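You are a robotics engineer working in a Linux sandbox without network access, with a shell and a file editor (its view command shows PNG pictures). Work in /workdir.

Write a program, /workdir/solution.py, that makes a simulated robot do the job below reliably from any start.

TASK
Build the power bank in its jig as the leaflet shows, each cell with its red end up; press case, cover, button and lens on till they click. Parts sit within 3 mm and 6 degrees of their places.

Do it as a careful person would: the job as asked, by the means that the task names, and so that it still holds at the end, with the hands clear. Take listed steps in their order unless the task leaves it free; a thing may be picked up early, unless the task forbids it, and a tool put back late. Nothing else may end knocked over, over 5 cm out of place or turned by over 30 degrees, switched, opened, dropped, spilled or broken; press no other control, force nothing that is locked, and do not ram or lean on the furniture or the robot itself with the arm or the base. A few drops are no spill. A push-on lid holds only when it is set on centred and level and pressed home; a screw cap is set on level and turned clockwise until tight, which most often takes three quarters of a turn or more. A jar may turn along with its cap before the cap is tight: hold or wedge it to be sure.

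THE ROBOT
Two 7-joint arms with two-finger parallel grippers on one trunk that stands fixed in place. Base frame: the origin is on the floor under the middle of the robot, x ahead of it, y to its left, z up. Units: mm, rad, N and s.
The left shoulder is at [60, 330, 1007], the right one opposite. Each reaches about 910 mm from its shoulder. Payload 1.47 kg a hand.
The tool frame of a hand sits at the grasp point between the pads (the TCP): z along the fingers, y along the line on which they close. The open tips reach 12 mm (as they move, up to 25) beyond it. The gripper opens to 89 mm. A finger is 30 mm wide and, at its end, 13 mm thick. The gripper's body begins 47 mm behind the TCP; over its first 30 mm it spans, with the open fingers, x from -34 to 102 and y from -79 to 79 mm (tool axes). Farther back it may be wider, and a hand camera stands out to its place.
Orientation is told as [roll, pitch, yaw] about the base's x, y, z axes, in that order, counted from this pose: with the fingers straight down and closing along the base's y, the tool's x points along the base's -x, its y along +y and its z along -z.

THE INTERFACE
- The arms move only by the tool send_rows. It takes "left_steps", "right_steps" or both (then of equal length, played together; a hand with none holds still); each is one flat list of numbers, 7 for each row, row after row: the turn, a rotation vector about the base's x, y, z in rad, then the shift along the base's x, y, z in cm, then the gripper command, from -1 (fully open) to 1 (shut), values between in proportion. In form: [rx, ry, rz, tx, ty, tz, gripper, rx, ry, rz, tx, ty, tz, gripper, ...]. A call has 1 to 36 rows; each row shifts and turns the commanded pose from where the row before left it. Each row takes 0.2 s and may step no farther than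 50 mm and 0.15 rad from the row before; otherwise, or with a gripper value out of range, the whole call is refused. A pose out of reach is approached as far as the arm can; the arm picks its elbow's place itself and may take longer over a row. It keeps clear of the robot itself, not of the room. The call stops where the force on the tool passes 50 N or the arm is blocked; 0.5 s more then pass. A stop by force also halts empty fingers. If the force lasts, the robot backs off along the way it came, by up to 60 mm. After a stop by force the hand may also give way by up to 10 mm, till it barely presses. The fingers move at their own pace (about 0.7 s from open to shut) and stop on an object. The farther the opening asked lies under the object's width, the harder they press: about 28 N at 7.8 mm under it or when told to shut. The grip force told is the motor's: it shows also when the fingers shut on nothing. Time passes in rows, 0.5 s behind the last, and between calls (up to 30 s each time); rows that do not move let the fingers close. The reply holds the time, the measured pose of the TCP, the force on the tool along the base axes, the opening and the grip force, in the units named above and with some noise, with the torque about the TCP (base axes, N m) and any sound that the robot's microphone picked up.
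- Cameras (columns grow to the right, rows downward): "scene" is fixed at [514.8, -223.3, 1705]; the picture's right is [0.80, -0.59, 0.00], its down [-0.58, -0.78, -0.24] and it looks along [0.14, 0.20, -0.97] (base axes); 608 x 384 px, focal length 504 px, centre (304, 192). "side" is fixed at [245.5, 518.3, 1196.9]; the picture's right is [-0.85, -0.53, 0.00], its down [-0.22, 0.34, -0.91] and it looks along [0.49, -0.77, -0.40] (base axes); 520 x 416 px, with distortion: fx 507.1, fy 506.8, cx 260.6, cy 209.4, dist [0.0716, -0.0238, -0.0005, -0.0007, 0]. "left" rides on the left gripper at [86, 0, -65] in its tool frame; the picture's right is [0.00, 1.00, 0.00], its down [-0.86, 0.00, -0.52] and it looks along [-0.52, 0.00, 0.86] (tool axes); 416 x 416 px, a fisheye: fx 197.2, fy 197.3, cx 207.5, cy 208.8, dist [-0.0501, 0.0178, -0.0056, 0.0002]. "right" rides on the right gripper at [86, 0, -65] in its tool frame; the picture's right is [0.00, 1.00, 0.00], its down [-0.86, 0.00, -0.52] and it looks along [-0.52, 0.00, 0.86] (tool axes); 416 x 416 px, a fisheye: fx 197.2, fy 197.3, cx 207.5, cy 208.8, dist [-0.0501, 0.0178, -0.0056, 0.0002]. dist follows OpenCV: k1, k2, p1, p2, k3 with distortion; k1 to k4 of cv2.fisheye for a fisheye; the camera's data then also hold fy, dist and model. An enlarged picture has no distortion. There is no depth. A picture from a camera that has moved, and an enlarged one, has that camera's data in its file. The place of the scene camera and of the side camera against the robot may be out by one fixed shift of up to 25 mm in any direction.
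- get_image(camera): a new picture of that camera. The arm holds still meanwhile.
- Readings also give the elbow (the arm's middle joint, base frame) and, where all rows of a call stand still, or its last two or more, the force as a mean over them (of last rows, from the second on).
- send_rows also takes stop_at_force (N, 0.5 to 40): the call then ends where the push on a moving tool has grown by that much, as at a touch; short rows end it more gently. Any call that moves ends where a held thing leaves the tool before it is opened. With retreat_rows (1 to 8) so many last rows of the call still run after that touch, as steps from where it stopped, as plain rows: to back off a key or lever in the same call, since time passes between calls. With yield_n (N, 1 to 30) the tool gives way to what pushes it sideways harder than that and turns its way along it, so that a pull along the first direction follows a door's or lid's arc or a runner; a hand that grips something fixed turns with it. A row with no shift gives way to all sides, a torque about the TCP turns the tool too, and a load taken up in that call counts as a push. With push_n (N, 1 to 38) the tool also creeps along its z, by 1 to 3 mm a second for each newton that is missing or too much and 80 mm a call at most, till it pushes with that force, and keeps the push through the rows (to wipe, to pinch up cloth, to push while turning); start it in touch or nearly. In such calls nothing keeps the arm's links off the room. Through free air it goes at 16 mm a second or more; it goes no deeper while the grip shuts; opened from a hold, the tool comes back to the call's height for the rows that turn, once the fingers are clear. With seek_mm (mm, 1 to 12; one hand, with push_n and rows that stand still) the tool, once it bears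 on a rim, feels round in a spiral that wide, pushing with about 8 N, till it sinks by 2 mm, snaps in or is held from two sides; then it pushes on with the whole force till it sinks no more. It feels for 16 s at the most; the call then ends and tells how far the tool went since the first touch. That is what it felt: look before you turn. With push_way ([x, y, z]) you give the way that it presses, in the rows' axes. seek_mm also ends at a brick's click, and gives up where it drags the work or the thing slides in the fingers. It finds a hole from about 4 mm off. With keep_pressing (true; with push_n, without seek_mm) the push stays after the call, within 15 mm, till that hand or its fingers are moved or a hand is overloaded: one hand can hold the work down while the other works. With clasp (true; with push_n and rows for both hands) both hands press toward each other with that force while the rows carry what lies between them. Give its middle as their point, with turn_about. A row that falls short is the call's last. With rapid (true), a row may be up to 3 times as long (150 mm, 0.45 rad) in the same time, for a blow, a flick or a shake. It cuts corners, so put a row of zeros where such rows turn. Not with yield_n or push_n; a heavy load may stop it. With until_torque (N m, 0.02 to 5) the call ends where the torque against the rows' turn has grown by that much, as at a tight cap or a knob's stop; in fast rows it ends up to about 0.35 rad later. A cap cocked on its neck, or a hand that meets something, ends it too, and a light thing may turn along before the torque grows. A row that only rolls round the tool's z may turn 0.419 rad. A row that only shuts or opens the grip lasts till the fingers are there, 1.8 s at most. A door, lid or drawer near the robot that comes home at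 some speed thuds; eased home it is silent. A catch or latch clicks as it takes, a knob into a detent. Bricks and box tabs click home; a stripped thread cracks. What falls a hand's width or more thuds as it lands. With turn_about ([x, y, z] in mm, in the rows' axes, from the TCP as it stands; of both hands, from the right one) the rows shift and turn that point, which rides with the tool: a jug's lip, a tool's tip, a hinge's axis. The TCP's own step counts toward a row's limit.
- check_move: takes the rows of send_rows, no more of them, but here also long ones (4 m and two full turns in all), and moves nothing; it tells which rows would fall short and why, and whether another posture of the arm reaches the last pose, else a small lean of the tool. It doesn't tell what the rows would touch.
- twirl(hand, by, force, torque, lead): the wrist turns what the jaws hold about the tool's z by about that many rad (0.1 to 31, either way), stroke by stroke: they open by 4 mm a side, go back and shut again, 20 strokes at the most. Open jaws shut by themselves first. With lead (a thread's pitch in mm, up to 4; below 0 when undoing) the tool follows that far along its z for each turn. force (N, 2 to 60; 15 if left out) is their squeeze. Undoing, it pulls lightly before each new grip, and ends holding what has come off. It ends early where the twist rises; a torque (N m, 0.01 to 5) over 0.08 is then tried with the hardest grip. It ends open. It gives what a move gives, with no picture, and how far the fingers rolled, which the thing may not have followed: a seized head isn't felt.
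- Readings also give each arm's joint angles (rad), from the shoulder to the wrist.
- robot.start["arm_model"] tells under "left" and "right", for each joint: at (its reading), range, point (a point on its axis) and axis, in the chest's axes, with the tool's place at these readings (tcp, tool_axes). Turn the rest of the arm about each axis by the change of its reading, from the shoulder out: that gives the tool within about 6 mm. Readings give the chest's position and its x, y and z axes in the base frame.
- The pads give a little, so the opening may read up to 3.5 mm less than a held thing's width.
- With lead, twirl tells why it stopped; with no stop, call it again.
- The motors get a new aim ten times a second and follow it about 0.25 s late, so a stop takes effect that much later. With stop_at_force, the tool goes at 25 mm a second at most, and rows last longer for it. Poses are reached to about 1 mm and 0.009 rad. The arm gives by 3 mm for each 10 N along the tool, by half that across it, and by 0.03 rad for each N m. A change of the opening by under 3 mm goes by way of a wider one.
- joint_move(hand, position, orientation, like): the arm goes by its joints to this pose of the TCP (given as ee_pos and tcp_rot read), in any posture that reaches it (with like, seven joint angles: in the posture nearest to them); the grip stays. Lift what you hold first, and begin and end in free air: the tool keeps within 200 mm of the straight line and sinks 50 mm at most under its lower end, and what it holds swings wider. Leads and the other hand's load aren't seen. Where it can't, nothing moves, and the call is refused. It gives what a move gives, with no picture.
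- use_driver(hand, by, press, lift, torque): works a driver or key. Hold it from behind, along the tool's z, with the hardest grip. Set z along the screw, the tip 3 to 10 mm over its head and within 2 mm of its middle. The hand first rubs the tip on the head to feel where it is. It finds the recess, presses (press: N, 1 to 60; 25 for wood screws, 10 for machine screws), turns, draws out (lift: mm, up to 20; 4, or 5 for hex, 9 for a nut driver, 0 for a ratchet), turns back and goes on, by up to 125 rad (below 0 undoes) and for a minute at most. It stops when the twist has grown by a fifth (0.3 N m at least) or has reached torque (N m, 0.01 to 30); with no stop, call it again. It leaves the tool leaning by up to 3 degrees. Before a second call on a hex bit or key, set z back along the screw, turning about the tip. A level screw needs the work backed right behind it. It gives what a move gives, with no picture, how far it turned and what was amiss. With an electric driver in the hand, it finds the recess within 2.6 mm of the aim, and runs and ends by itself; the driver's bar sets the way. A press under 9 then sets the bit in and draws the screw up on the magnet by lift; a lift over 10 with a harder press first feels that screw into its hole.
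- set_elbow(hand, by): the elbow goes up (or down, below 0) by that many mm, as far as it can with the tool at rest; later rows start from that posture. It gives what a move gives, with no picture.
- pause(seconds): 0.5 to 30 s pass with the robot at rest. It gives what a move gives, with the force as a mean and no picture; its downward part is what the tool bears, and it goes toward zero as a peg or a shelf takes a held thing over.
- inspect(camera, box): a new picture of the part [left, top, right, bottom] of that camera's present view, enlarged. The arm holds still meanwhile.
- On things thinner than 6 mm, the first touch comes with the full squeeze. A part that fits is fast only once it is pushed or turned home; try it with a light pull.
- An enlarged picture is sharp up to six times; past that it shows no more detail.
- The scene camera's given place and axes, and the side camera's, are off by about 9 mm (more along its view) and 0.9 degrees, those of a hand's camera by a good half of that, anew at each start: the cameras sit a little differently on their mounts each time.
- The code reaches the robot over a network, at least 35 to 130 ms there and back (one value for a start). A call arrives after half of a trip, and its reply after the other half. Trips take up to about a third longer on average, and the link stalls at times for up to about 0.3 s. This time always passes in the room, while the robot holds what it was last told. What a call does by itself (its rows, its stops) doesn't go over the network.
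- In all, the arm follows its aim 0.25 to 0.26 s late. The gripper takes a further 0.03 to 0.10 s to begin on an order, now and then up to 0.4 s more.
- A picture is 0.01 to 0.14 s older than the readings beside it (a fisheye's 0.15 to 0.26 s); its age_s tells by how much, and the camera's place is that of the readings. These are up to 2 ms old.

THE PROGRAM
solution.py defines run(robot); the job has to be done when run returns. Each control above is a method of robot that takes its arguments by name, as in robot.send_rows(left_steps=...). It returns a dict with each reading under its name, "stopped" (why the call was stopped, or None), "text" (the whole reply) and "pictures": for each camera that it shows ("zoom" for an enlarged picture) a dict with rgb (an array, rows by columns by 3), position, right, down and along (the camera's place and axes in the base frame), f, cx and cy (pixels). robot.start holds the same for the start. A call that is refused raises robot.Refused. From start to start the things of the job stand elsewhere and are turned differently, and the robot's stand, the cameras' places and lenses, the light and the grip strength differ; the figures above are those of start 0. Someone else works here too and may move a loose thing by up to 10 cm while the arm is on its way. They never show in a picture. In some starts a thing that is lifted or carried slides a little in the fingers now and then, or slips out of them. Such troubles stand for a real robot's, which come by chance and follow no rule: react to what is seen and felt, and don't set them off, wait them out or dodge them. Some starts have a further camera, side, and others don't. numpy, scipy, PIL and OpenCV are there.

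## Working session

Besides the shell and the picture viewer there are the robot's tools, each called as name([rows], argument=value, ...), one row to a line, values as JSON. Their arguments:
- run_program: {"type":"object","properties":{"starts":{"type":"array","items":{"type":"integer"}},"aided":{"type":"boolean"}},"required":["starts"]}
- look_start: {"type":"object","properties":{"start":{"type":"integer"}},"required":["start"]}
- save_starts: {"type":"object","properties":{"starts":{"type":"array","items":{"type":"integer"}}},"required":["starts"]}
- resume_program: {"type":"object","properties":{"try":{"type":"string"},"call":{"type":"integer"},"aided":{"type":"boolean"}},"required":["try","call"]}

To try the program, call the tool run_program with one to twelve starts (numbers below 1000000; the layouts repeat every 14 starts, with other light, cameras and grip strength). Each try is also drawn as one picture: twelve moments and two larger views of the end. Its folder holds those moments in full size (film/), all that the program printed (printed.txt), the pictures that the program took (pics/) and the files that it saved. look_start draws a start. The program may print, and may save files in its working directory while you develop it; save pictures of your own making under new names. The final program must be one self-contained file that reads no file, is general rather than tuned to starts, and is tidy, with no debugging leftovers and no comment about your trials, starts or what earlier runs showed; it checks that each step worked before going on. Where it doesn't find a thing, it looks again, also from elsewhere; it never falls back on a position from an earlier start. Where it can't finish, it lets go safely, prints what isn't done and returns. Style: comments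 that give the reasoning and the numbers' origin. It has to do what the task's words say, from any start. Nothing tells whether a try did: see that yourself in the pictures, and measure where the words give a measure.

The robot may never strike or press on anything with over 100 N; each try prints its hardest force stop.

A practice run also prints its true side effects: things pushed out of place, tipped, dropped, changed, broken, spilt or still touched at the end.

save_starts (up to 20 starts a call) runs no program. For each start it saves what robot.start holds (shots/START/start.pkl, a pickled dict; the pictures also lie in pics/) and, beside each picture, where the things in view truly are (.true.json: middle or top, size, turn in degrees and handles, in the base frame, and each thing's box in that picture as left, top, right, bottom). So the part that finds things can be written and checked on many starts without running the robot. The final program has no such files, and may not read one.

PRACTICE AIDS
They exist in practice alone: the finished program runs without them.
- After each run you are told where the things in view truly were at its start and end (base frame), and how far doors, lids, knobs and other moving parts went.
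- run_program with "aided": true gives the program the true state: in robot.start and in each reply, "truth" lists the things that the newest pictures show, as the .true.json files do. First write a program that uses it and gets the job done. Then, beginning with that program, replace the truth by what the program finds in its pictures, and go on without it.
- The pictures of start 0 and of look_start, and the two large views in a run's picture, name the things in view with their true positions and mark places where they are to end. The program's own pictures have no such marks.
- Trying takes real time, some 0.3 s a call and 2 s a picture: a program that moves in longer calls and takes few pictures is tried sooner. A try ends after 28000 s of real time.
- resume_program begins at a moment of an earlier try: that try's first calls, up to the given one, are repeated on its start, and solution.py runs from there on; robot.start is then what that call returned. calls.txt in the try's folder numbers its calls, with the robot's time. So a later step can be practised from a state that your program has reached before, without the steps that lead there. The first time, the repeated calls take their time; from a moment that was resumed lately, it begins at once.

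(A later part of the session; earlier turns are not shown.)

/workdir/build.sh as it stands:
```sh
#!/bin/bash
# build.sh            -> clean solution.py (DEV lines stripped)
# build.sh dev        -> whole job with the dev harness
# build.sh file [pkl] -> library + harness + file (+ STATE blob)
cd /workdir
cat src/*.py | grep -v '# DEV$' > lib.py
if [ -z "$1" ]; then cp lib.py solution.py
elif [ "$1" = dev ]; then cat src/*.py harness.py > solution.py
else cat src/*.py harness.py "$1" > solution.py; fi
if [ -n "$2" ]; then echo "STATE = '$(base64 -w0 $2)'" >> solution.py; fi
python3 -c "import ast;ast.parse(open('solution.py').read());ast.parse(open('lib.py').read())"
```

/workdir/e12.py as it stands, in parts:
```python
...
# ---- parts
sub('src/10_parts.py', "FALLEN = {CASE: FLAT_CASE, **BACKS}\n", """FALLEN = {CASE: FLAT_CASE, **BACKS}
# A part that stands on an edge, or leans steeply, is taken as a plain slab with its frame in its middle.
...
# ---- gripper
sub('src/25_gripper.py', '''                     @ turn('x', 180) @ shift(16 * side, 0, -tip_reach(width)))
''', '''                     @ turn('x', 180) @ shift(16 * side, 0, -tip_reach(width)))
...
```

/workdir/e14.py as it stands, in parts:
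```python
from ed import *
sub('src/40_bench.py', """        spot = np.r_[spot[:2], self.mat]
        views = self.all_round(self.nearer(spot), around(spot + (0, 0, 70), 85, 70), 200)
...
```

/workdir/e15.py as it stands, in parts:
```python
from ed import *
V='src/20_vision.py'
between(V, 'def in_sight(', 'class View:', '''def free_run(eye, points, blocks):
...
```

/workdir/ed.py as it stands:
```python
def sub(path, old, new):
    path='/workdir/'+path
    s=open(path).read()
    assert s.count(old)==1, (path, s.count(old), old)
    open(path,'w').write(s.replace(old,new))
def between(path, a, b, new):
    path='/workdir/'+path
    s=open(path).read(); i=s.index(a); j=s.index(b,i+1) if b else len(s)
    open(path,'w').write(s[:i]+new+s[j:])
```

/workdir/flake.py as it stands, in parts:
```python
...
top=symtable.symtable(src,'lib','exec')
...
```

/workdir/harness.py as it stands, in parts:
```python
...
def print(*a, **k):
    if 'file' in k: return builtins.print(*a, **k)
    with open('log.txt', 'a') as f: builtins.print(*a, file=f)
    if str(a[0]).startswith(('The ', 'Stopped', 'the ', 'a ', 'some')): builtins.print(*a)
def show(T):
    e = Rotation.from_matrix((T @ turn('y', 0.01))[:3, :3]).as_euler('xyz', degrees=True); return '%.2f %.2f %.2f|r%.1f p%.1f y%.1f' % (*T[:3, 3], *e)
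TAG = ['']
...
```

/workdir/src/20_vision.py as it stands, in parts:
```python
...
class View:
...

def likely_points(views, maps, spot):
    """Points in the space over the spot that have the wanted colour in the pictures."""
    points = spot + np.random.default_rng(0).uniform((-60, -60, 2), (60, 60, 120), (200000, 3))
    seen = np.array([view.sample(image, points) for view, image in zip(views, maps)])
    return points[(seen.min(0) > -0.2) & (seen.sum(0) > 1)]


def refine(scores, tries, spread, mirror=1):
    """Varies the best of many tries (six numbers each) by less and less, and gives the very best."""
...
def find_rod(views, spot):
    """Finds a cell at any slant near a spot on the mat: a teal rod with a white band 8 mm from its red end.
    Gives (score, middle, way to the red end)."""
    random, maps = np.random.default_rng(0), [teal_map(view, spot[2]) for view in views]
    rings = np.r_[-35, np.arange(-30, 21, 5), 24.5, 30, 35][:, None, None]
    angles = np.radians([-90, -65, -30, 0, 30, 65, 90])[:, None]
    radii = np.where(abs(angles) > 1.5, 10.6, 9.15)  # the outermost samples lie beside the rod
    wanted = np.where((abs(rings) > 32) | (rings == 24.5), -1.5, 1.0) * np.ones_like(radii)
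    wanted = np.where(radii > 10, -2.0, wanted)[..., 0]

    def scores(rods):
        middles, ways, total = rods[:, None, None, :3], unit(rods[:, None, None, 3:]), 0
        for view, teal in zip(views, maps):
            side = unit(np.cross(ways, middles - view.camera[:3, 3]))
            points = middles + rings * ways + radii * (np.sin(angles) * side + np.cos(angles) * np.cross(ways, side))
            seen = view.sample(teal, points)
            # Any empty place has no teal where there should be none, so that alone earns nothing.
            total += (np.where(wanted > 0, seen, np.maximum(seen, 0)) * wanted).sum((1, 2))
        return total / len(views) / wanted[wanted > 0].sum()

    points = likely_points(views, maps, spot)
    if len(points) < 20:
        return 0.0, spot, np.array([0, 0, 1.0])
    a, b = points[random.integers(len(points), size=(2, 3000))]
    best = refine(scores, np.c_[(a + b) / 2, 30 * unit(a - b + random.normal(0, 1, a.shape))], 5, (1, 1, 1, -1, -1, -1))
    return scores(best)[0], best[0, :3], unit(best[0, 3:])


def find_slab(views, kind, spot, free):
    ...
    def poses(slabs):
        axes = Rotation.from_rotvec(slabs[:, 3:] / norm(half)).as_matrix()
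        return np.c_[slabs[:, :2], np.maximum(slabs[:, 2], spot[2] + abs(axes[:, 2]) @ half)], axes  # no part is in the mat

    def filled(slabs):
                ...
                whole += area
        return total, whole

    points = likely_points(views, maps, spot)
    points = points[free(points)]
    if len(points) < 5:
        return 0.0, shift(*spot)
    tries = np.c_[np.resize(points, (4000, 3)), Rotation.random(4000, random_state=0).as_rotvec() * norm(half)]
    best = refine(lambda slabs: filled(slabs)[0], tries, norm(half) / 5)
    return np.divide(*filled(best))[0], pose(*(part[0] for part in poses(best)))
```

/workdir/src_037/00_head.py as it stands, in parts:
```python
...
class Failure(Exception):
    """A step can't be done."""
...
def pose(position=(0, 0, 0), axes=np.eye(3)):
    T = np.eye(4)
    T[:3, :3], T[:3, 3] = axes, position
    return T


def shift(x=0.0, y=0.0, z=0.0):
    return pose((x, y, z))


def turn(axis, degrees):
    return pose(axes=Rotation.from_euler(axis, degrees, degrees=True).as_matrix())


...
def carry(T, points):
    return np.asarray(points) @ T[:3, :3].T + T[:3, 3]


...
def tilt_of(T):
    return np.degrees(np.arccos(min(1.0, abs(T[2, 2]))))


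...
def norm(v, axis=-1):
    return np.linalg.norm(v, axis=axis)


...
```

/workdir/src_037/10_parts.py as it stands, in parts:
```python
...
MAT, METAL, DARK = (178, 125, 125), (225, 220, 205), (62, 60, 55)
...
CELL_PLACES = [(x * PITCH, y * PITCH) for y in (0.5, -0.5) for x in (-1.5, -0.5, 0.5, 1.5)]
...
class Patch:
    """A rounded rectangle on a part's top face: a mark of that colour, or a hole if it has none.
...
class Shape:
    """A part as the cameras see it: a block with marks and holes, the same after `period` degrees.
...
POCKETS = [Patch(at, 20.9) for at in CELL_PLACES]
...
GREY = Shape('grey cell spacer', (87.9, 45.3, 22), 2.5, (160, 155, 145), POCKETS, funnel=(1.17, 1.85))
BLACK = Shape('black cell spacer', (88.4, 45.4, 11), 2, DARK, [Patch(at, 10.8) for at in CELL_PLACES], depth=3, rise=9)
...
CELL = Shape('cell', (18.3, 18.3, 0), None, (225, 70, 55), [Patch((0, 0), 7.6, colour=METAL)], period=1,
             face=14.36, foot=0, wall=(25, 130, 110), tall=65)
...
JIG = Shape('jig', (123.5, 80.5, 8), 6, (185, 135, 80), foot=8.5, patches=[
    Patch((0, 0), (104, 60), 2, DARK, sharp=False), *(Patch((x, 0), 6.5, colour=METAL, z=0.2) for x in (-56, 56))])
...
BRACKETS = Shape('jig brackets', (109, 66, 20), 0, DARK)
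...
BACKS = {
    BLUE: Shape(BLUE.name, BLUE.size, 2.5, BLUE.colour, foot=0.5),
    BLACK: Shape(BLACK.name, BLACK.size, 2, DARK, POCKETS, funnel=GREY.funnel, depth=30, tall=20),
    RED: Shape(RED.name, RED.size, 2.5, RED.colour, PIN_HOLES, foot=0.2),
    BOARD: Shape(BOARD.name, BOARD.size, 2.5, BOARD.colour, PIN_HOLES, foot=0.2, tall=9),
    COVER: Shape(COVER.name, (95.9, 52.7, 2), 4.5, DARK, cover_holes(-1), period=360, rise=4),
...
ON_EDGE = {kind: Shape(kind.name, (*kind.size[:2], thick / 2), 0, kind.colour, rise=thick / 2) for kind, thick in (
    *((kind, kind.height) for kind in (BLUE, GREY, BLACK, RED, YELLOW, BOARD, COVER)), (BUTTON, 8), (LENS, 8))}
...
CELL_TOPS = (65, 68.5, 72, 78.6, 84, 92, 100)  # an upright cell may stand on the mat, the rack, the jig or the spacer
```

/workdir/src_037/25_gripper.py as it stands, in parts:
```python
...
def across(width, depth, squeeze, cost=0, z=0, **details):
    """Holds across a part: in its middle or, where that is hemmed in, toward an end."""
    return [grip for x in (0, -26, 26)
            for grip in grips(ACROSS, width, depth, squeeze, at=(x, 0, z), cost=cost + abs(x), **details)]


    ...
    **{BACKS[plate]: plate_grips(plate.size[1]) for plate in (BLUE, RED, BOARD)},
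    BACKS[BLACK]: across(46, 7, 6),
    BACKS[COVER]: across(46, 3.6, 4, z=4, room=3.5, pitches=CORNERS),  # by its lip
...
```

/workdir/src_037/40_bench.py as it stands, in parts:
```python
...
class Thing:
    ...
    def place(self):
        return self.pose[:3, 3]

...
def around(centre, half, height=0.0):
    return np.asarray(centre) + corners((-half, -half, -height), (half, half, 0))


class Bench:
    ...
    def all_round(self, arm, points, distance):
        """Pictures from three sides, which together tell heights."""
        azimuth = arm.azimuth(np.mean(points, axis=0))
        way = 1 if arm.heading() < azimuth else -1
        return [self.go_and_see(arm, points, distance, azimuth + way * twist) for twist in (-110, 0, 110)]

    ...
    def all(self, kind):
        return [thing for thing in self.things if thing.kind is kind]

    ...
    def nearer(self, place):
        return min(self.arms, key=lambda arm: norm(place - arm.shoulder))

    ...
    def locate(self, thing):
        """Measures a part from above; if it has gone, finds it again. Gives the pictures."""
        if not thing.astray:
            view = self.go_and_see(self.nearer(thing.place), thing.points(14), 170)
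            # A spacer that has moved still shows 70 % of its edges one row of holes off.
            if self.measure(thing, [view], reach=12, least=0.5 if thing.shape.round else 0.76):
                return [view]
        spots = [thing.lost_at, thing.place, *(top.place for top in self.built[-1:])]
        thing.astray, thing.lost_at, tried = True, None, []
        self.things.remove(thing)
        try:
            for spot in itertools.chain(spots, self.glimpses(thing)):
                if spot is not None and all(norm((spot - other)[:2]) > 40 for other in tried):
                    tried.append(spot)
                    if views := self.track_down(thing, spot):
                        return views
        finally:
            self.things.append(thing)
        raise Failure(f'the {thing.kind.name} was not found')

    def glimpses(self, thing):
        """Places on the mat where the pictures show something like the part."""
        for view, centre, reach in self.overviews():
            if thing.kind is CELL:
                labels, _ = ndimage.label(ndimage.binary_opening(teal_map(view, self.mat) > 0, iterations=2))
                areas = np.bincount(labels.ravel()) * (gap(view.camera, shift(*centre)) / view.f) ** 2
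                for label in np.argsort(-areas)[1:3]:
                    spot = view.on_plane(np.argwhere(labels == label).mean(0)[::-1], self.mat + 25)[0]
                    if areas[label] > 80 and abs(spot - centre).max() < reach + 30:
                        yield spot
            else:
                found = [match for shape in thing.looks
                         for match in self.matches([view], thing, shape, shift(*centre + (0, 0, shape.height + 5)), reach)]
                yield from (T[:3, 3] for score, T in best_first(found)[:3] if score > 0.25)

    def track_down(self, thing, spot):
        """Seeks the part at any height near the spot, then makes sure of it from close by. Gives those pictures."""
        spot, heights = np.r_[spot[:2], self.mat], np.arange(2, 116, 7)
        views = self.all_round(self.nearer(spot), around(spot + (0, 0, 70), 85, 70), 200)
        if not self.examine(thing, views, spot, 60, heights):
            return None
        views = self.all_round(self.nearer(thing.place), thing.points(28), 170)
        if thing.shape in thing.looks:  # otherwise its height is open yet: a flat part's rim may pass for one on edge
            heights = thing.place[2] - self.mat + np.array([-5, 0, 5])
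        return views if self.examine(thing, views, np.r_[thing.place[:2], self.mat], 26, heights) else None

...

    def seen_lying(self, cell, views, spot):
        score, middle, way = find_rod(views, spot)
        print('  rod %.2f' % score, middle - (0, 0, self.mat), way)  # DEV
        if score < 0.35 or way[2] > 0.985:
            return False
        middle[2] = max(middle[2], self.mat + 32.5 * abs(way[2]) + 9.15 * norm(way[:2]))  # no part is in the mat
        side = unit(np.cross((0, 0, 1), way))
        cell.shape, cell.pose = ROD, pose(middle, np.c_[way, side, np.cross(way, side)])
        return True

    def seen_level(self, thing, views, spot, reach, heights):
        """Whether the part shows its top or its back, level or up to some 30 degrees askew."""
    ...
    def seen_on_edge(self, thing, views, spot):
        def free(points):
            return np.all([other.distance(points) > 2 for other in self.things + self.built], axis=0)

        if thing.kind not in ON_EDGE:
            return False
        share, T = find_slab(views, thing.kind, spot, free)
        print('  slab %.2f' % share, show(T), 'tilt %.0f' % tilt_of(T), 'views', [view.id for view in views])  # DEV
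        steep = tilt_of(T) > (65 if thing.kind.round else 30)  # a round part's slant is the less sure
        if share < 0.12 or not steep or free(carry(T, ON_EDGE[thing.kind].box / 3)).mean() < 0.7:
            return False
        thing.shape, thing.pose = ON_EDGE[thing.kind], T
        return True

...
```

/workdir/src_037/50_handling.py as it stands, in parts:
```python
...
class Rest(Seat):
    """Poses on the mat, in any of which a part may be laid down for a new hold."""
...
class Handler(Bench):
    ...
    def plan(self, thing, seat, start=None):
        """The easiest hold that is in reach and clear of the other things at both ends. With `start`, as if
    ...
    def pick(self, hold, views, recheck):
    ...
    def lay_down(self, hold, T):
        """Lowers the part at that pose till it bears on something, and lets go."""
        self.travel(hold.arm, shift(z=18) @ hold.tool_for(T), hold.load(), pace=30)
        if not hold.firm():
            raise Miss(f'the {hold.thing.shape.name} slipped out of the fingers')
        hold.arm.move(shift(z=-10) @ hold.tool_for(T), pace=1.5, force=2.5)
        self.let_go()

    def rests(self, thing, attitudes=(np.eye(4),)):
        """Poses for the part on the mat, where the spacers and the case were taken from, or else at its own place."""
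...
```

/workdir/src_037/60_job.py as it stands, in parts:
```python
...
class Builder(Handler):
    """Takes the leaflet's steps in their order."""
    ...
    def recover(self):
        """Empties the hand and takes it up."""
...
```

View /tmp/a.png

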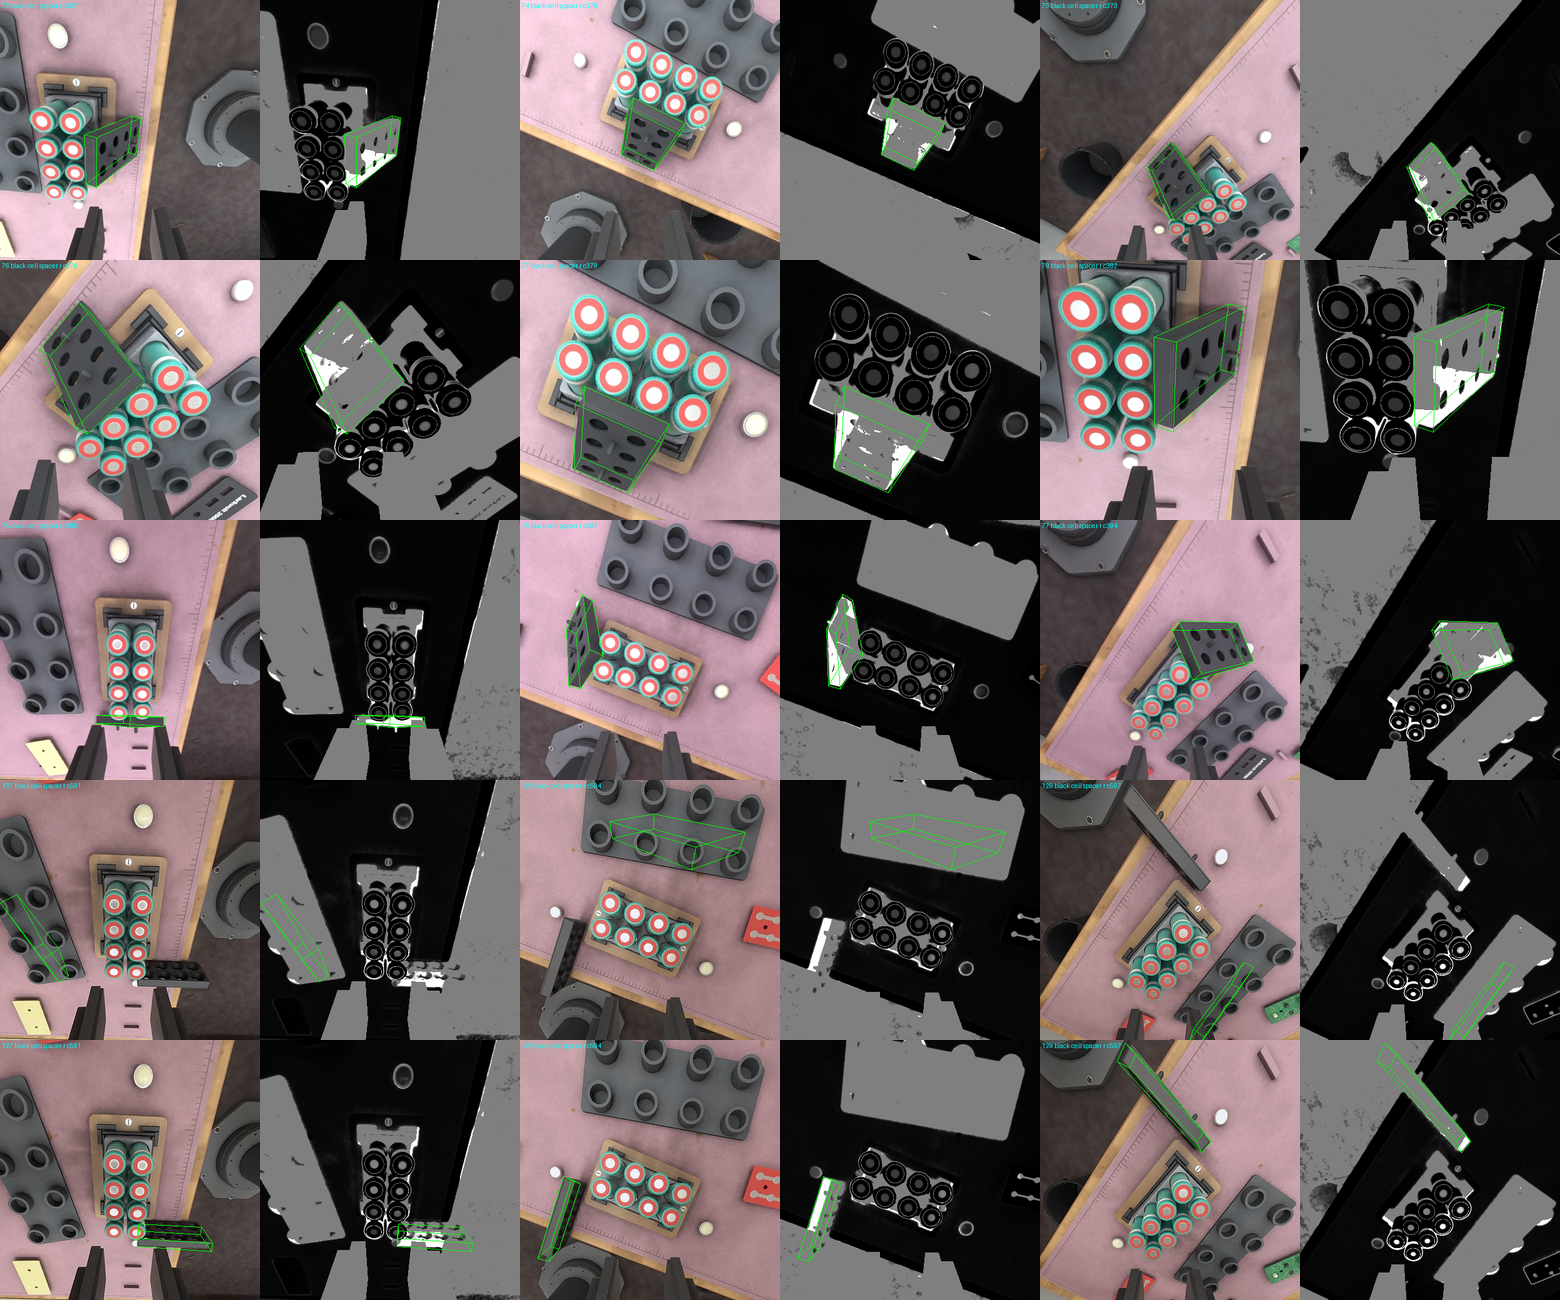

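```bash
cd /workdir && cat > e16.py <<'E'
from ed import *
V='src/20_vision.py'; B='src/40_bench.py'
sub(V, 'def likely_points(views, maps, spot):', 'def likely_points(views, maps, spot, reach):')
sub(V, 'uniform((-60, -60, 2), (60, 60, 120), (200000, 3))', 'uniform((-reach, -reach, 2), (reach, reach, 120), (55 * reach ** 2, 3))')
sub(V, '''    points = likely_points(views, maps, spot)
    if len''', '''    points = likely_points(views, maps, spot, 60)
    if len''')
sub(V, '''    points = likely_points(views, maps, spot)
    points = points[free''', '''    points = likely_points(views, maps, spot, 85)
    points = points[free''')
sub('src/10_parts.py', '''    BLACK: Shape(BLACK.name, BLACK.size, 2, DARK, POCKETS''', '''    GREY: Shape(GREY.name, GREY.size, 2.5, GREY.colour, [Patch(at, 18.5) for at in CELL_PLACES]),
    BLACK: Shape(BLACK.name, BLACK.size, 2, DARK, POCKETS''')
sub('src/25_gripper.py', '''    BACKS[BLACK]: across(46, 7, 6),''', '''    BACKS[GREY]: across(46, 10, 6),
    BACKS[BLACK]: across(46, 7, 6),''')
between(B, '        spots = [thing.lost_at,', '    def glimpses(', '''        spots = [thing.lost_at, thing.place, *(top.place for top in self.built[-1:])]
        thing.astray, thing.lost_at = True, None
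        self.things.remove(thing)
        try:
            # The signs of a part on its edge are the least sure, so they count only once it has been found flat nowhere.
            for on_edge in (thing.shape in ON_EDGE.values(), True):
                tried = []
                for spot in itertools.chain(spots, self.glimpses(thing)):
                    if spot is not None and all(norm((spot - other)[:2]) > 40 for other in tried):
                        tried.append(spot)
                        if views := self.track_down(thing, spot, on_edge):
                            return views
        finally:
            self.things.append(thing)
        raise Failure(f'the {thing.kind.name} was not found')

''')
between(B, '    def track_down(', '    def seen_lying(', '''    def track_down(self, thing, spot, on_edge):
        """Seeks the part at any height near the spot, then makes sure of it from close by. Gives those pictures."""
        spot, heights = np.r_[spot[:2], self.mat], np.arange(2, 116, 7)
        views = self.all_round(self.nearer(spot), around(spot + (0, 0, 70), 85, 70), 200)
        if not self.examine(thing, views, spot, 60, heights, on_edge):
            return None
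        views = self.all_round(self.nearer(thing.place), thing.points(28), 170)
        if thing.shape in thing.looks:  # otherwise its height is open yet: a flat part's rim may pass for one on edge
            heights = thing.place[2] - self.mat + np.array([-5, 0, 5])
        return views if self.examine(thing, views, np.r_[thing.place[:2], self.mat], 26, heights, on_edge) else None

    def examine(self, thing, views, spot, reach, heights, on_edge):
        """Takes from the pictures the pose of a part within `reach` of a spot on the mat, at about one of those heights."""
        if thing.kind is CELL:  # among others of its kind, an upright cell may show nothing but its top
            return self.seen_lying(thing, views, spot) or self.seen_level(thing, views, spot, reach, CELL_TOPS)
        return self.seen_level(thing, views, spot, reach, heights) or on_edge and self.seen_on_edge(thing, views, spot)

''')
sub(B, 'if share < 0.12 or', 'if share < 0.1 or')
E
python3 e16.py && python3 t48.py && python3 flake.py | grep -v 'unused local'; awk 'length>130{print FILENAME": "FNR": "length}' src/*.py | head
```

```text
37.58 (73, 74, 75) black cell spacer 0.15 547.02 -119.86 779.98|r2.9 p64.2 y-178.8 tilt 64 free 1.00 8.8s true 546 -118 781 t68
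37.58 (76, 77, 78) black cell spacer 0.16 546.87 -119.97 780.23|r-174.6 p63.3 y-174.7 tilt 63 free 1.00 7.9s same
35.47 (75, 76, 77) black cell spacer 0.23 596.88 -49.87 780.11|r-36.6 p41.7 y42.0 tilt 53 free 1.00 7.6s 597 -50 780 t53
35.49 (127, 128, 129) black cell spacer 0.15 529.33 -44.19 764.41|r-79.6 p5.0 y1.8 tilt 80 free 1.00 7.6s 530 -44 761 t82 (outside)
35.49 (127, 128, 129) black cell spacer 0.15 524.85 -46.22 779.12|r76.9 p-28.9 y-173.6 tilt 79 free 1.00 7.8s 530 -44 761 t82
34.40 (126, 127, 128) lens 0.29 574.55 -310.74 746.99|r98.3 p1.3 y-160.5 tilt 82 free 1.00 8.7s 574 -311 747
37.57 (32, 33, 34) grey cell spacer 0.54 583.74 -295.87 782.83|r-46.4 p-86.0 y-42.7 tilt 87 free 1.00 8.1s 584 -298 782
35.47 (82, 83, 84) black cell spacer 0.03 589.15 -56.32 786.52|r88.6 p54.3 y-56.1 tilt 89 free 1.00 7.7s none
37.57 (38, 39, 40) grey cell spacer 0.00 713.22 -135.48 875.61|r-11.0 p31.5 y-34.4 tilt 33 free 1.00 7.6s none
37.60 (75, 76, 77) black cell spacer 0.10 621.70 -76.72 794.01|r96.7 p0.5 y-70.2 tilt 83 free 1.00 8.1s none
37.60 (78, 79, 80) black cell spacer 0.04 624.71 -102.49 807.60|r-19.4 p-77.0 y-133.5 tilt 78 free 1.00 7.9s none
unused globals {'run', 'edge_grips'}
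unused methods ['spectrum', 'free', 'correlate', 'scores', 'filled', 'misses']
unused attrs set()
unknown attrs set()
long lines []
src/40_bench.py: 343: 166
src/50_handling.py: 187: 138
src/60_job.py: 59: 277
src/60_job.py: 107: 159
```

```bash
cd /workdir && cat > e17.py <<'E'
from ed import *
V='src/20_vision.py'
sub(V, '''    best = refine(lambda slabs: filled(slabs)[0], tries, norm(half) / 5)''', '''    # Of two slabs that fill as much, the lower is the likelier.
    best = refine(lambda slabs: filled(slabs)[0] * (1 - (poses(slabs)[0][:, 2] - spot[2]) / 300), tries, norm(half) / 5)''')
E
python3 e17.py && python3 t48.py
```

```text
37.58 (73, 74, 75) black cell spacer 0.14 546.95 -119.87 779.92|r-2.8 p-63.9 y0.8 tilt 64 free 1.00 8.6s true 546 -118 781 t68
37.58 (76, 77, 78) black cell spacer 0.17 547.64 -120.18 780.86|r173.3 p-65.4 y5.6 tilt 66 free 1.00 8.2s same
35.47 (75, 76, 77) black cell spacer 0.23 596.82 -49.88 780.11|r36.9 p-41.5 y-138.1 tilt 53 free 1.00 8.4s 597 -50 780 t53
35.49 (127, 128, 129) black cell spacer 0.15 529.49 -44.34 764.55|r-79.9 p5.2 y1.7 tilt 80 free 1.00 8.3s 530 -44 761 t82 (outside)
35.49 (127, 128, 129) black cell spacer 0.15 529.47 -44.24 764.56|r-79.8 p5.2 y1.9 tilt 80 free 1.00 7.8s 530 -44 761 t82
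34.40 (126, 127, 128) lens 0.28 574.68 -310.65 746.83|r98.0 p0.4 y-160.1 tilt 82 free 1.00 9.0s 574 -311 747
37.57 (32, 33, 34) grey cell spacer 0.55 584.27 -298.27 783.56|r-145.0 p-87.1 y55.2 tilt 88 free 1.00 8.0s 584 -298 782
35.47 (82, 83, 84) black cell spacer 0.03 587.54 -58.53 786.65|r56.7 p-62.0 y153.1 tilt 75 free 1.00 8.1s none
37.57 (38, 39, 40) grey cell spacer 0.00 686.94 -133.18 904.28|r48.9 p26.2 y83.5 tilt 54 free 1.00 7.6s none
37.60 (75, 76, 77) black cell spacer 0.10 621.17 -77.19 792.43|r97.6 p-0.7 y-69.9 tilt 82 free 1.00 8.3s none
37.60 (78, 79, 80) black cell spacer 0.04 620.54 -106.97 810.07|r-20.8 p-68.2 y-126.8 tilt 70 free 1.00 7.6s none
```

```bash
cd /workdir && cat > d18.py <<'E'
def stand(self, th, seat, lean):
    kind = th.kind
    views = self.locate(th)
    if not lean:
        goal = Rest(self.rests(th, [turn('y', 90), turn('y', -90)]), self.mat)
        if kind.round: goal.poses += [shift(z=6) @ T for T in goal.poses]
        hold = self.plan(th, goal)
    else:
        poses, centre = [], seat.pose[:3, 3]
        for a in (68, -68):
            for yaw in (0, 180):
                A = turn('z', yaw) @ turn('y', a); box = carry(A, kind.box); top = box[box[:, 2].argmax()]; foot = box[box[:, 2].argmin()]
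                if top[0] > foot[0]:
                    poses.append(shift(centre[0] - 28 - box[:, 0].max(), centre[1], self.mat - foot[2]) @ A)
        built, things = self.built, self.things
        self.built, self.things = [], [t for t in things if t.kind not in (JIG, BRACKETS)]
        hold = self.plan(th, Rest(poses, self.mat))
        self.built, self.things = built, things
    if not hold: print('FLIP no hold', kind.name); return
    print('  FLIP plan', lean, hold.arm.side, 'w', hold.grip.width, 'pitch', hold.grip.pitch, 'tilt %.0f %.0f' % (tilt_of(hold.start @ hold.grip.pose), tilt_of(hold.goal @ hold.grip.pose)), show(hold.start), '->', show(hold.goal))
    self.pick(hold, views, False)
    self.lay_down(hold, hold.goal)
    th.shape = ON_EDGE[kind]; th.pose = th.pose @ shift(z=-th.shape.rise)
_install = Builder.install
def _inst(self, seat):
    plans = [{1: 0, 17: 0}, {10: 1, 16: 0}, {10: 0, 17: 0}, {10: 1, 17: 0}]
    if not hasattr(self, 'flips'):
        self.flips = plans[int(self.things[0].place[0] * 1000) % 4]; print('flips', self.flips)
    if len(self.built) in self.flips:
        TAG[0] = 'flip'
        try: stand(self, self.all(seat.shape)[0], seat, self.flips[len(self.built)])
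        except Miss as m: print('FLIP miss', m); self.recover()
    return _install(self, seat)
Builder.install = _inst
E
./build.sh d18.py
```

```text
(no output)
```

run_program(starts=[57,58,59,60])

```text
start 57: the program ran to its end; ended at 2918 s after 1080 calls; force stops 0; side effects: none; picture: runs/038_start57/film.png
truly, at the start (base frame, mm): blue contact plate middle [559.0, 64.0, 744.0], turned -87.0 degrees; grey cell spacer middle [583.0, -298.0, 748.0], turned -91.0 degrees; round cell middle [700.0, -51.0, 773.0], turned -91.0 degrees; round cell middle [699.0, -101.0, 773.0], turned -91.0 degrees; round cell middle [698.0, -151.0, 773.0], turned -91.0 degrees; round cell middle [697.0, -201.0, 773.0], turned -91.0 degrees; round cell middle [652.0, -50.0, 773.0], turned -91.0 degrees; round cell middle [651.0, -100.0, 773.0], turned -91.0 degrees; round cell middle [650.0, -150.0, 773.0], turned -91.0 degrees; round cell middle [649.0, -200.0, 773.0], turned -91.0 degrees; black cell spacer middle [671.0, 62.0, 747.0], turned -80.0 degrees; red contact plate middle [664.0, -297.0, 745.0], turned -98.0 degrees; insulating plate middle [754.0, 66.0, 745.0], turned -92.0 degrees; power board middle [774.0, -39.0, 742.0], turned -82.0 degrees; orange case middle [750.0, -298.0, 774.0], turned -91.0 degrees; top cover middle [820.0, -183.0, 740.0], turned -81.0 degrees
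truly, at the end (base frame, mm): blue contact plate middle [592.0, -118.0, 750.0], turned -90.0 degrees; grey cell spacer middle [592.0, -118.0, 761.0], turned -90.0 degrees; round cell middle [581.0, -150.0, 783.0], turned -101.0 degrees; round cell middle [581.0, -129.0, 783.0], turned -85.0 degrees; round cell middle [581.0, -107.0, 783.0], turned -95.0 degrees; round cell middle [603.0, -150.0, 783.0], turned -96.0 degrees; round cell middle [581.0, -86.0, 783.0], turned -81.0 degrees; round cell middle [603.0, -129.0, 783.0], turned -84.0 degrees; round cell middle [603.0, -107.0, 783.0], turned -96.0 degrees; round cell middle [603.0, -86.0, 783.0], turned -92.0 degrees; black cell spacer middle [592.0, -118.0, 815.0], turned 90.0 degrees; red contact plate middle [592.0, -117.0, 817.0], turned -90.0 degrees; insulating plate middle [592.0, -117.0, 819.0], turned -90.0 degrees; power board middle [592.0, -118.0, 825.0], turned -89.0 degrees; orange case middle [592.0, -119.0, 794.0], turned -90.0 degrees; top cover middle [592.0, -119.0, 831.0], turned -91.0 degrees
a finger landed before it got round the blue contact plate; trying again
a finger landed before it got round the blue contact plate; trying again
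a finger landed before it got round the black cell spacer; trying again
something was in the way of the hand; trying again
something was in the way of the hand; trying again
something was in the way of the hand; trying again
something was in the way of the hand; trying again
a finger landed before it got round the black cell spacer; trying again
something was in the way of the hand; trying again
something was in the way of the hand; trying again
the fingers did not get the black cell spacer; trying again
The power bank is built.

start 58: the program ran to its end; ended at 1398 s after 696 calls; force stops 0; side effects: none; picture: runs/038_start58/film.png
truly, at the start (base frame, mm): blue contact plate middle [560.0, 58.0, 744.0], turned -86.0 degrees; grey cell spacer middle [567.0, -296.0, 748.0], turned -85.0 degrees; round cell middle [714.0, -55.0, 773.0], turned -92.0 degrees; round cell middle [712.0, -105.0, 773.0], turned -92.0 degrees; round cell middle [710.0, -155.0, 773.0], turned -92.0 degrees; round cell middle [708.0, -205.0, 773.0], turned -92.0 degrees; round cell middle [666.0, -53.0, 773.0], turned -92.0 degrees; round cell middle [664.0, -103.0, 773.0], turned -92.0 degrees; round cell middle [662.0, -153.0, 773.0], turned -92.0 degrees; round cell middle [660.0, -203.0, 773.0], turned -92.0 degrees; black cell spacer middle [667.0, 66.0, 747.0], turned -77.0 degrees; red contact plate middle [688.0, -306.0, 742.0], turned -94.0 degrees; insulating plate middle [745.0, 67.0, 745.0], turned -90.0 degrees; power board middle [809.0, -34.0, 749.0], turned -80.0 degrees; orange case middle [816.0, -297.0, 774.0], turned -83.0 degrees; top cover middle [782.0, -159.0, 740.0], turned -81.0 degrees
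truly, at the end (base frame, mm): blue contact plate middle [592.0, -118.0, 750.0], turned -90.0 degrees; grey cell spacer middle [592.0, -118.0, 761.0], turned -90.0 degrees; round cell middle [582.0, -150.0, 783.0], turned -94.0 degrees; round cell middle [581.0, -129.0, 783.0], turned -90.0 degrees; round cell middle [581.0, -107.0, 783.0], turned -90.0 degrees; round cell middle [603.0, -150.0, 783.0], turned -90.0 degrees; round cell middle [581.0, -85.0, 783.0], turned -93.0 degrees; round cell middle [603.0, -129.0, 783.0], turned -90.0 degrees; round cell middle [603.0, -107.0, 783.0], turned -90.0 degrees; round cell middle [603.0, -86.0, 783.0], turned -90.0 degrees; black cell spacer middle [592.0, -118.0, 815.0], turned -90.0 degrees; red contact plate middle [593.0, -118.0, 817.0], turned -90.0 degrees; insulating plate middle [592.0, -118.0, 819.0], turned -90.0 degrees; power board middle [593.0, -118.0, 825.0], turned -90.0 degrees; orange case middle [592.0, -118.0, 794.0], turned -89.0 degrees; top cover middle [592.0, -118.0, 831.0], turned -90.0 degrees
the black cell spacer is not where it was seen; trying again
The power bank is built.

start 59: the program ran to its end; ended at 1147 s after 594 calls; force stops 0; side effects: none; picture: runs/038_start59/film.png
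truly, at the start (base frame, mm): blue contact plate middle [564.0, 64.0, 745.0], turned -84.0 degrees; grey cell spacer middle [575.0, -303.0, 748.0], turned -90.0 degrees; round cell middle [708.0, -30.0, 773.0], turned -82.0 degrees; round cell middle [715.0, -79.0, 773.0], turned -82.0 degrees; round cell middle [722.0, -129.0, 773.0], turned -82.0 degrees; round cell middle [730.0, -178.0, 773.0], turned -82.0 degrees; round cell middle [660.0, -37.0, 773.0], turned -82.0 degrees; round cell middle [668.0, -86.0, 773.0], turned -82.0 degrees; round cell middle [675.0, -136.0, 773.0], turned -82.0 degrees; round cell middle [682.0, -185.0, 773.0], turned -82.0 degrees; black cell spacer middle [640.0, 68.0, 747.0], turned -97.0 degrees; red contact plate middle [660.0, -303.0, 745.0], turned -90.0 degrees; insulating plate middle [756.0, 68.0, 745.0], turned -97.0 degrees; power board middle [834.0, -58.0, 749.0], turned -98.0 degrees; orange case middle [729.0, -296.0, 774.0], turned -97.0 degrees; top cover middle [825.0, -224.0, 740.0], turned -109.0 degrees
truly, at the end (base frame, mm): blue contact plate middle [593.0, -118.0, 750.0], turned -90.0 degrees; grey cell spacer middle [593.0, -118.0, 761.0], turned -90.0 degrees; round cell middle [582.0, -150.0, 783.0], turned -79.0 degrees; round cell middle [582.0, -129.0, 783.0], turned -79.0 degrees; round cell middle [582.0, -107.0, 783.0], turned -80.0 degrees; round cell middle [582.0, -86.0, 783.0], turned -79.0 degrees; round cell middle [603.0, -150.0, 783.0], turned -79.0 degrees; round cell middle [603.0, -129.0, 783.0], turned -85.0 degrees; round cell middle [603.0, -107.0, 783.0], turned -79.0 degrees; round cell middle [603.0, -86.0, 783.0], turned -78.0 degrees; black cell spacer middle [593.0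, -118.0, 815.0], turned 90.0 degrees; red contact plate middle [592.0, -119.0, 817.0], turned -89.0 degrees; insulating plate middle [592.0, -119.0, 819.0], turned -90.0 degrees; power board middle [593.0, -119.0, 825.0], turned -89.0 degrees; orange case middle [592.0, -118.0, 794.0], turned -90.0 degrees; top cover middle [592.0, -118.0, 831.0], turned -90.0 degrees
The power bank is built.

start 60: the program ran to its end; ended at 914 s after 539 calls; force stops 0; side effects: none; picture: runs/038_start60/film.png
truly, at the start (base frame, mm): blue contact plate middle [563.0, 61.0, 745.0], turned -87.0 degrees; grey cell spacer middle [590.0, -295.0, 748.0], turned -92.0 degrees; round cell middle [710.0, -35.0, 773.0], turned -77.0 degrees; round cell middle [721.0, -84.0, 773.0], turned -77.0 degrees; round cell middle [732.0, -133.0, 773.0], turned -77.0 degrees; round cell middle [743.0, -182.0, 773.0], turned -77.0 degrees; round cell middle [663.0, -46.0, 773.0], turned -77.0 degrees; round cell middle [674.0, -95.0, 773.0], turned -77.0 degrees; round cell middle [685.0, -144.0, 773.0], turned -77.0 degrees; round cell middle [696.0, -192.0, 773.0], turned -77.0 degrees; black cell spacer middle [676.0, 55.0, 747.0], turned -81.0 degrees; red contact plate middle [660.0, -303.0, 745.0], turned -90.0 degrees; insulating plate middle [754.0, 69.0, 745.0], turned -97.0 degrees; power board middle [818.0, 8.0, 746.0], turned -89.0 degrees; orange case middle [731.0, -284.0, 774.0], turned -87.0 degrees; top cover middle [839.0, -167.0, 740.0], turned -91.0 degrees
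truly, at the end (base frame, mm): blue contact plate middle [592.0, -118.0, 750.0], turned -90.0 degrees; grey cell spacer middle [592.0, -119.0, 761.0], turned -90.0 degrees; round cell middle [582.0, -151.0, 783.0], turned -78.0 degrees; round cell middle [581.0, -129.0, 783.0], turned -75.0 degrees; round cell middle [581.0, -107.0, 783.0], turned -74.0 degrees; round cell middle [582.0, -86.0, 783.0], turned -78.0 degrees; round cell middle [603.0, -151.0, 783.0], turned -78.0 degrees; round cell middle [603.0, -129.0, 783.0], turned -78.0 degrees; round cell middle [603.0, -107.0, 783.0], turned -78.0 degrees; round cell middle [603.0, -86.0, 783.0], turned -78.0 degrees; black cell spacer middle [592.0, -119.0, 815.0], turned -90.0 degrees; red contact plate middle [592.0, -119.0, 817.0], turned -90.0 degrees; insulating plate middle [592.0, -119.0, 819.0], turned -90.0 degrees; power board middle [592.0, -119.0, 825.0], turned -90.0 degrees; orange case middle [592.0, -118.0, 794.0], turned -90.0 degrees; top cover middle [592.0, -118.0, 831.0], turned -90.0 degrees
The power bank is built.
```

```bash
cd /workdir; rm -rf src_038; cp -r src src_038; grep -E 'flips|FLIP|slab|trying|Stopped|plan |flatten|closed|^== (0|1|1[0-7]) |call ' runs/038_start57/log.txt | grep -v 'plan Seat right cost [0-9]* w 18.3\|closed 1[78]\.' | cut -c1-200 | head -90
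```

```text
flips {10: 1, 17: 0}
== 0 blue contact plate  call 73 t 134 view 22
  flatten: touch [ 0.45 -0.33  3.85] [ 0.  -0.5  1.2] stroke 14.70430016087522
  flatten: end [0.97 0.75 6.05] [-2.7 -0.3  4.2]
  plan Rest left cost 50 w 44.11805171706343 depth 1.6 pitch -20 at [0. 0. 0.] tilt 20 541.00 39.93 742.87|r-9.3 p0.2 y96.2 -> 559.38 64.48 739.20|r0.0 p0.0 y90.0
a finger landed before it got round the blue contact plate; trying again
  plan Rest left cost 50 w 44.10716828911932 depth 1.6 pitch 20 at [0. 0. 0.] tilt 20 540.84 39.88 742.92|r-9.4 p0.2 y96.2 -> 559.38 64.48 739.20|r0.0 p0.0 y90.0
a finger landed before it got round the blue contact plate; trying again
  plan Rest left cost 76 w 44.029011254399066 depth 1.6 pitch 20 at [-26.   0.   0.] tilt 20 540.84 39.96 743.15|r-10.0 p0.2 y96.1 -> 559.38 64.48 739.20|r0.0 p0.0 y90.0
  closed 43.9 6.8 [1.3 0.4 1.6] off [0.78 0.34 0.06]
  flatten: touch [ 1.16 -0.22  0.55] [-0.4 -0.2  1.1] stroke 13.482321398667143
  flatten: end [-6.22  1.36  1.85] [0.5 0.7 1.5]
  plan Seat right cost 30 w 45 depth 4.0 pitch -20 at [0. 0. 0.] tilt 20 563.01 66.22 745.95|r-0.2 p0.2 y89.9 -> 591.78 -117.92 750.80|r0.0 p0.0 y89.9
  closed 44.5 7.1 [-0.4  0.4  0. ] off [ 0.37  0.54 -0.75]
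== 1 grey cell spacer  call 241 t 677 view 60
  plan Seat right cost 10 w 46 depth 10 pitch 10 at [0. 0. 0.] tilt 10 583.18 -297.71 759.50|r0.0 p0.0 y88.6 -> 591.78 -117.92 773.00|r0.0 p0.0 y89.9
  closed 45.7 11.8 [-0.5 -0.3  1.1] off [ 0.49 -0.58  0.8 ]
== 2 cell  call 266 t 717 view 64
  plan Seat right cost 0.0 w 18.3 depth 9 pitch 0 at [0. 0. 0.] tilt 0 648.87 -200.09 806.01|r0.0 p0.0 y0.0 -> 603.33 -85.60 816.20|r0.0 p0.0 y-0.0
== 3 cell  call 286 t 745 view 67
  plan Seat right cost 0.0 w 18.3 depth 9 pitch 0 at [0. 0. 0.] tilt 0 649.93 -150.10 806.14|r0.0 p0.0 y0.0 -> 603.33 -107.10 816.20|r0.0 p0.0 y-0.0
== 4 cell  call 306 t 773 view 70
  plan Seat right cost 0.0 w 18.3 depth 9 pitch 0 at [0. 0. 0.] tilt 0 650.98 -100.12 806.27|r0.0 p0.0 y0.0 -> 603.33 -128.60 816.20|r0.0 p0.0 y-0.0
== 5 cell  call 326 t 799 view 73
  plan Seat right cost 0.0 w 18.3 depth 9 pitch 0 at [0. 0. 0.] tilt 0 696.92 -201.12 805.94|r0.0 p0.0 y0.0 -> 603.33 -150.10 816.20|r0.0 p0.0 y-0.0
== 6 cell  call 346 t 825 view 76
  plan Seat right cost 0.0 w 18.3 depth 9 pitch 0 at [0. 0. 0.] tilt 0 652.02 -50.15 806.15|r0.0 p0.0 y0.0 -> 581.83 -85.60 816.20|r0.0 p0.0 y-0.0
== 7 cell  call 365 t 851 view 79
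  plan Seat right cost 0.0 w 18.3 depth 9 pitch 0 at [0. 0. 0.] tilt 0 697.92 -151.11 806.00|r0.0 p0.0 y0.0 -> 581.83 -107.10 816.20|r0.0 p0.0 y-0.0
== 8 cell  call 382 t 874 view 82
  plan Seat right cost 0.0 w 18.3 depth 9 pitch 0 at [0. 0. 0.] tilt 0 698.95 -101.08 806.07|r0.0 p0.0 y0.0 -> 581.83 -128.60 816.20|r0.0 p0.0 y-0.0
== 9 cell  call 402 t 900 view 85
  plan Seat right cost 0.0 w 18.3 depth 9 pitch 0 at [0. 0. 0.] tilt 0 700.00 -51.12 806.13|r0.0 p0.0 y0.0 -> 581.83 -150.10 816.20|r0.0 p0.0 y-0.0
  FLIP plan 1 left w 46 pitch 0 tilt 0 68 670.39 61.79 748.70|r0.0 p0.1 y100.3 -> 537.32 -117.83 782.70|r0.0 p68.0 y180.0
  closed 45.6 12.5 [ 0.3 -0.3  0. ] off [-0.04 -0.4  -0.24]
== 10 black cell spacer  call 446 t 976 view 93
  slab 0.17 545.98 -120.28 779.61|r-179.9 p-63.5 y-0.6 tilt 63 views [93, 94, 95]
  slab 0.18 546.93 -119.47 780.62|r4.9 p-64.2 y-2.2 tilt 64 views [96, 97, 98]
  plan Rest right cost 22.349999999999994 w 11.0 depth 12 pitch -15 at [-14.7   0.    0. ] tilt 31 546.93 -119.47 780.62|r4.9 p-64.2 y-2.2 -> 571.18 -318.28 775.00|r0.0 p-50.0 y60.0
a finger landed before it got round the black cell spacer; trying again
  slab 0.18 546.33 -120.04 779.84|r-177.9 p-63.0 y-1.7 tilt 63 views [99, 100, 101]
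  slab 0.20 545.88 -119.76 779.63|r-1.8 p-62.4 y2.0 tilt 62 views [102, 103, 104]
  plan Rest right cost 30.0 w 11.0 depth 12 pitch -30 at [0. 0. 0.] tilt 63 545.88 -119.76 779.63|r-1.8 p-62.4 y2.0 -> 682.51 82.58 758.53|r-50.0 p0.0 y-30.0
something was in the way of the hand; trying again
  slab 0.18 545.84 -119.90 779.61|r0.6 p-63.1 y-0.5 tilt 63 views [112, 113, 114]
  slab 0.19 545.76 -120.25 779.77|r-2.2 p-62.6 y2.3 tilt 63 views [115, 116, 117]
  plan Rest right cost 22.349999999999994 w 11.0 depth 12 pitch -15 at [-14.7   0.    0. ] tilt 31 545.76 -120.25 779.77|r-2.2 p-62.6 y2.3 -> 571.18 -277.23 775.00|r0.0 p-50.0 y-60.0
something was in the way of the hand; trying again
  slab 0.18 546.20 -120.28 779.39|r0.0 p62.6 y179.1 tilt 63 views [118, 119, 120]
  slab 0.19 545.88 -120.01 779.43|r-179.6 p-62.6 y0.2 tilt 63 views [121, 122, 123]
  plan Rest right cost 22.349999999999994 w 11.0 depth 12 pitch -15 at [14.7  0.   0. ] tilt 31 545.88 -120.01 779.43|r-179.6 p-62.6 y0.2 -> 694.36 62.05 775.00|r0.0 p-50.0 y180.0
something was in the way of the hand; trying again
  slab 0.19 545.53 -119.34 779.86|r-178.8 p-63.6 y-1.0 tilt 64 views [124, 125, 126]
  slab 0.20 545.34 -119.68 780.23|r-3.5 p-63.5 y3.6 tilt 64 views [127, 128, 129]
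  plan Rest right cost 37.349999999999994 w 11.0 depth 12 pitch -30 at [14.7  0.   0. ] tilt 40 545.34 -119.68 780.23|r-3.5 p-63.5 y3.6 -> 559.33 -297.75 775.00|r0.0 p-50.0 y-0.0
something was in the way of the hand; trying again
  slab 0.20 545.41 -119.87 779.78|r0.4 p-63.9 y-0.5 tilt 64 views [130, 131, 132]
  slab 0.19 545.50 -119.61 779.91|r-2.0 p-63.3 y0.9 tilt 63 views [133, 134, 135]
  plan Rest right cost 37.349999999999994 w 11.0 depth 12 pitch 30 at [14.7  0.   0. ] tilt 39 545.50 -119.61 779.91|r-2.0 p-63.3 y0.9 -> 559.33 -297.75 775.00|r0.0 p-50.0 y-0.0
a finger landed before it got round the black cell spacer; trying again
  slab 0.18 546.17 -119.64 779.81|r-1.5 p63.2 y177.5 tilt 63 views [136, 137, 138]
  slab 0.20 545.57 -119.95 779.54|r-0.8 p62.7 y179.2 tilt 63 views [139, 140, 141]
  plan Rest right cost 22.349999999999994 w 11.0 depth 12 pitch -15 at [-14.7   0.    0. ] tilt 31 545.57 -119.95 779.54|r-0.8 p62.7 y179.2 -> 571.18 -277.23 775.00|r0.0 p50.0 y120.0
something was in the way of the hand; trying again
  slab 0.18 546.05 -119.57 779.61|r-179.2 p-62.9 y-2.2 tilt 63 views [142, 143, 144]
  slab 0.18 545.79 -119.67 779.65|r179.8 p-63.5 y1.1 tilt 64 views [145, 146, 147]
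  plan Rest right cost 22.349999999999994 w 11.0 depth 12 pitch -15 at [14.7  0.   0. ] tilt 30 545.79 -119.67 779.65|r179.8 p-63.5 y1.1 -> 694.36 62.05 775.00|r0.0 p-50.0 y180.0
something was in the way of the hand; trying again
  slab 0.19 546.11 -119.23 779.95|r1.8 p-63.5 y-2.1 tilt 64 views [148, 149, 150]
  slab 0.19 545.73 -119.42 779.76|r178.1 p-62.8 y1.8 tilt 63 views [151, 152, 153]
  plan Rest right cost 30.0 w 11.0 depth 12 pitch -30 at [0. 0. 0.] tilt 63 545.73 -119.42 779.76|r178.1 p-62.8 y1.8 -> 694.36 62.05 758.53|r50.0 p0.0 y90.0
  closed 4.5 0.0 [-0.1 -0.4 -0.2] off [ 0.32 -9.96 -0.56]
the fingers did not get the black cell spacer; trying again
  slab 0.21 543.52 -115.37 779.34|r-0.1 p62.4 y-168.9 tilt 62 views [154, 155, 156]
  slab 0.23 543.95 -115.67 780.28|r-174.6 p62.3 y-162.1 tilt 62 views [157, 158, 159]
  plan Rest right cost 45.0 w 11.0 depth 12 pitch -45 at [0. 0. 0.] tilt 53 543.95 -115.67 780.28|r-174.6 p62.3 y-162.1 -> 606.73 -297.75 758.53|r50.0 p0.0 y90.0
  closed 11.2 14.6 [-1.   0.7  0.7] off [ 0.72 -0.   -0.06]
  plan Rest right cost 81 w 46 depth 7 pitch 55 at [-26.   0.   0.] tilt 57 584.13 -296.11 756.01|r-20.7 p0.1 y91.3 -> 592.52 -314.19 792.66|r180.0 p65.0 y-60.0
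  closed 45.6 12.1 [ 0.8 -1.1  0.4] off [-0.55  0.8   0.02]
  plan Seat right cost 0 w 46 depth 7 pitch 0 at [0. 0. 0.] tilt 0 574.57 -285.79 748.65|r-0.0 p0.1 y121.2 -> 592.08 -117.83 817.00|r0.0 p0.0 y89.4
  closed 45.7 12.5 [ 0.  -1.1  0. ] off [-0.39 -1.12  1.35]
== 11 red contact plate  call 784 t 2301 view 175
  plan Seat right cost 20 w 86 depth 4.0 pitch 20 at [0. 0. 0.] tilt 20 663.99 -297.21 746.18|r-0.1 p-0.0 y82.0 -> 592.58 -117.20 818.80|r0.0 p0.0 y89.5
  closed 85.9 6.4 [0.  0.3 0. ] off [-0.19 -0.37  0.75]
== 12 insulating plate  call 810 t 2339 view 179
  plan Seat left cost 20 w 86 depth 4.0 pitch 20 at [0. 0. 0.] tilt 20 754.63 66.06 746.80|r-0.5 p0.1 y87.9 -> 592.58 -117.20 820.60|r0.0 p0.0 y89.5
  closed 86.3 6.9 [-0.5 -0.5  0.1] off [-0.06 -0.09  0.33]
== 13 power board  call 836 t 2380 view 183
  plan Seat right cost -5 w 35 depth 5.2 pitch 15 at [-22.5 -10.    7.5] tilt 15 774.22 -39.47 739.34|r-0.1 p-0.1 y-81.7 -> 592.58 -117.20 822.40|r0.0 p0.0 y-90.5
  closed 34.8 10.7 [0.2 0.5 0.3] off [ 0.87  0.13 -0.09]
```

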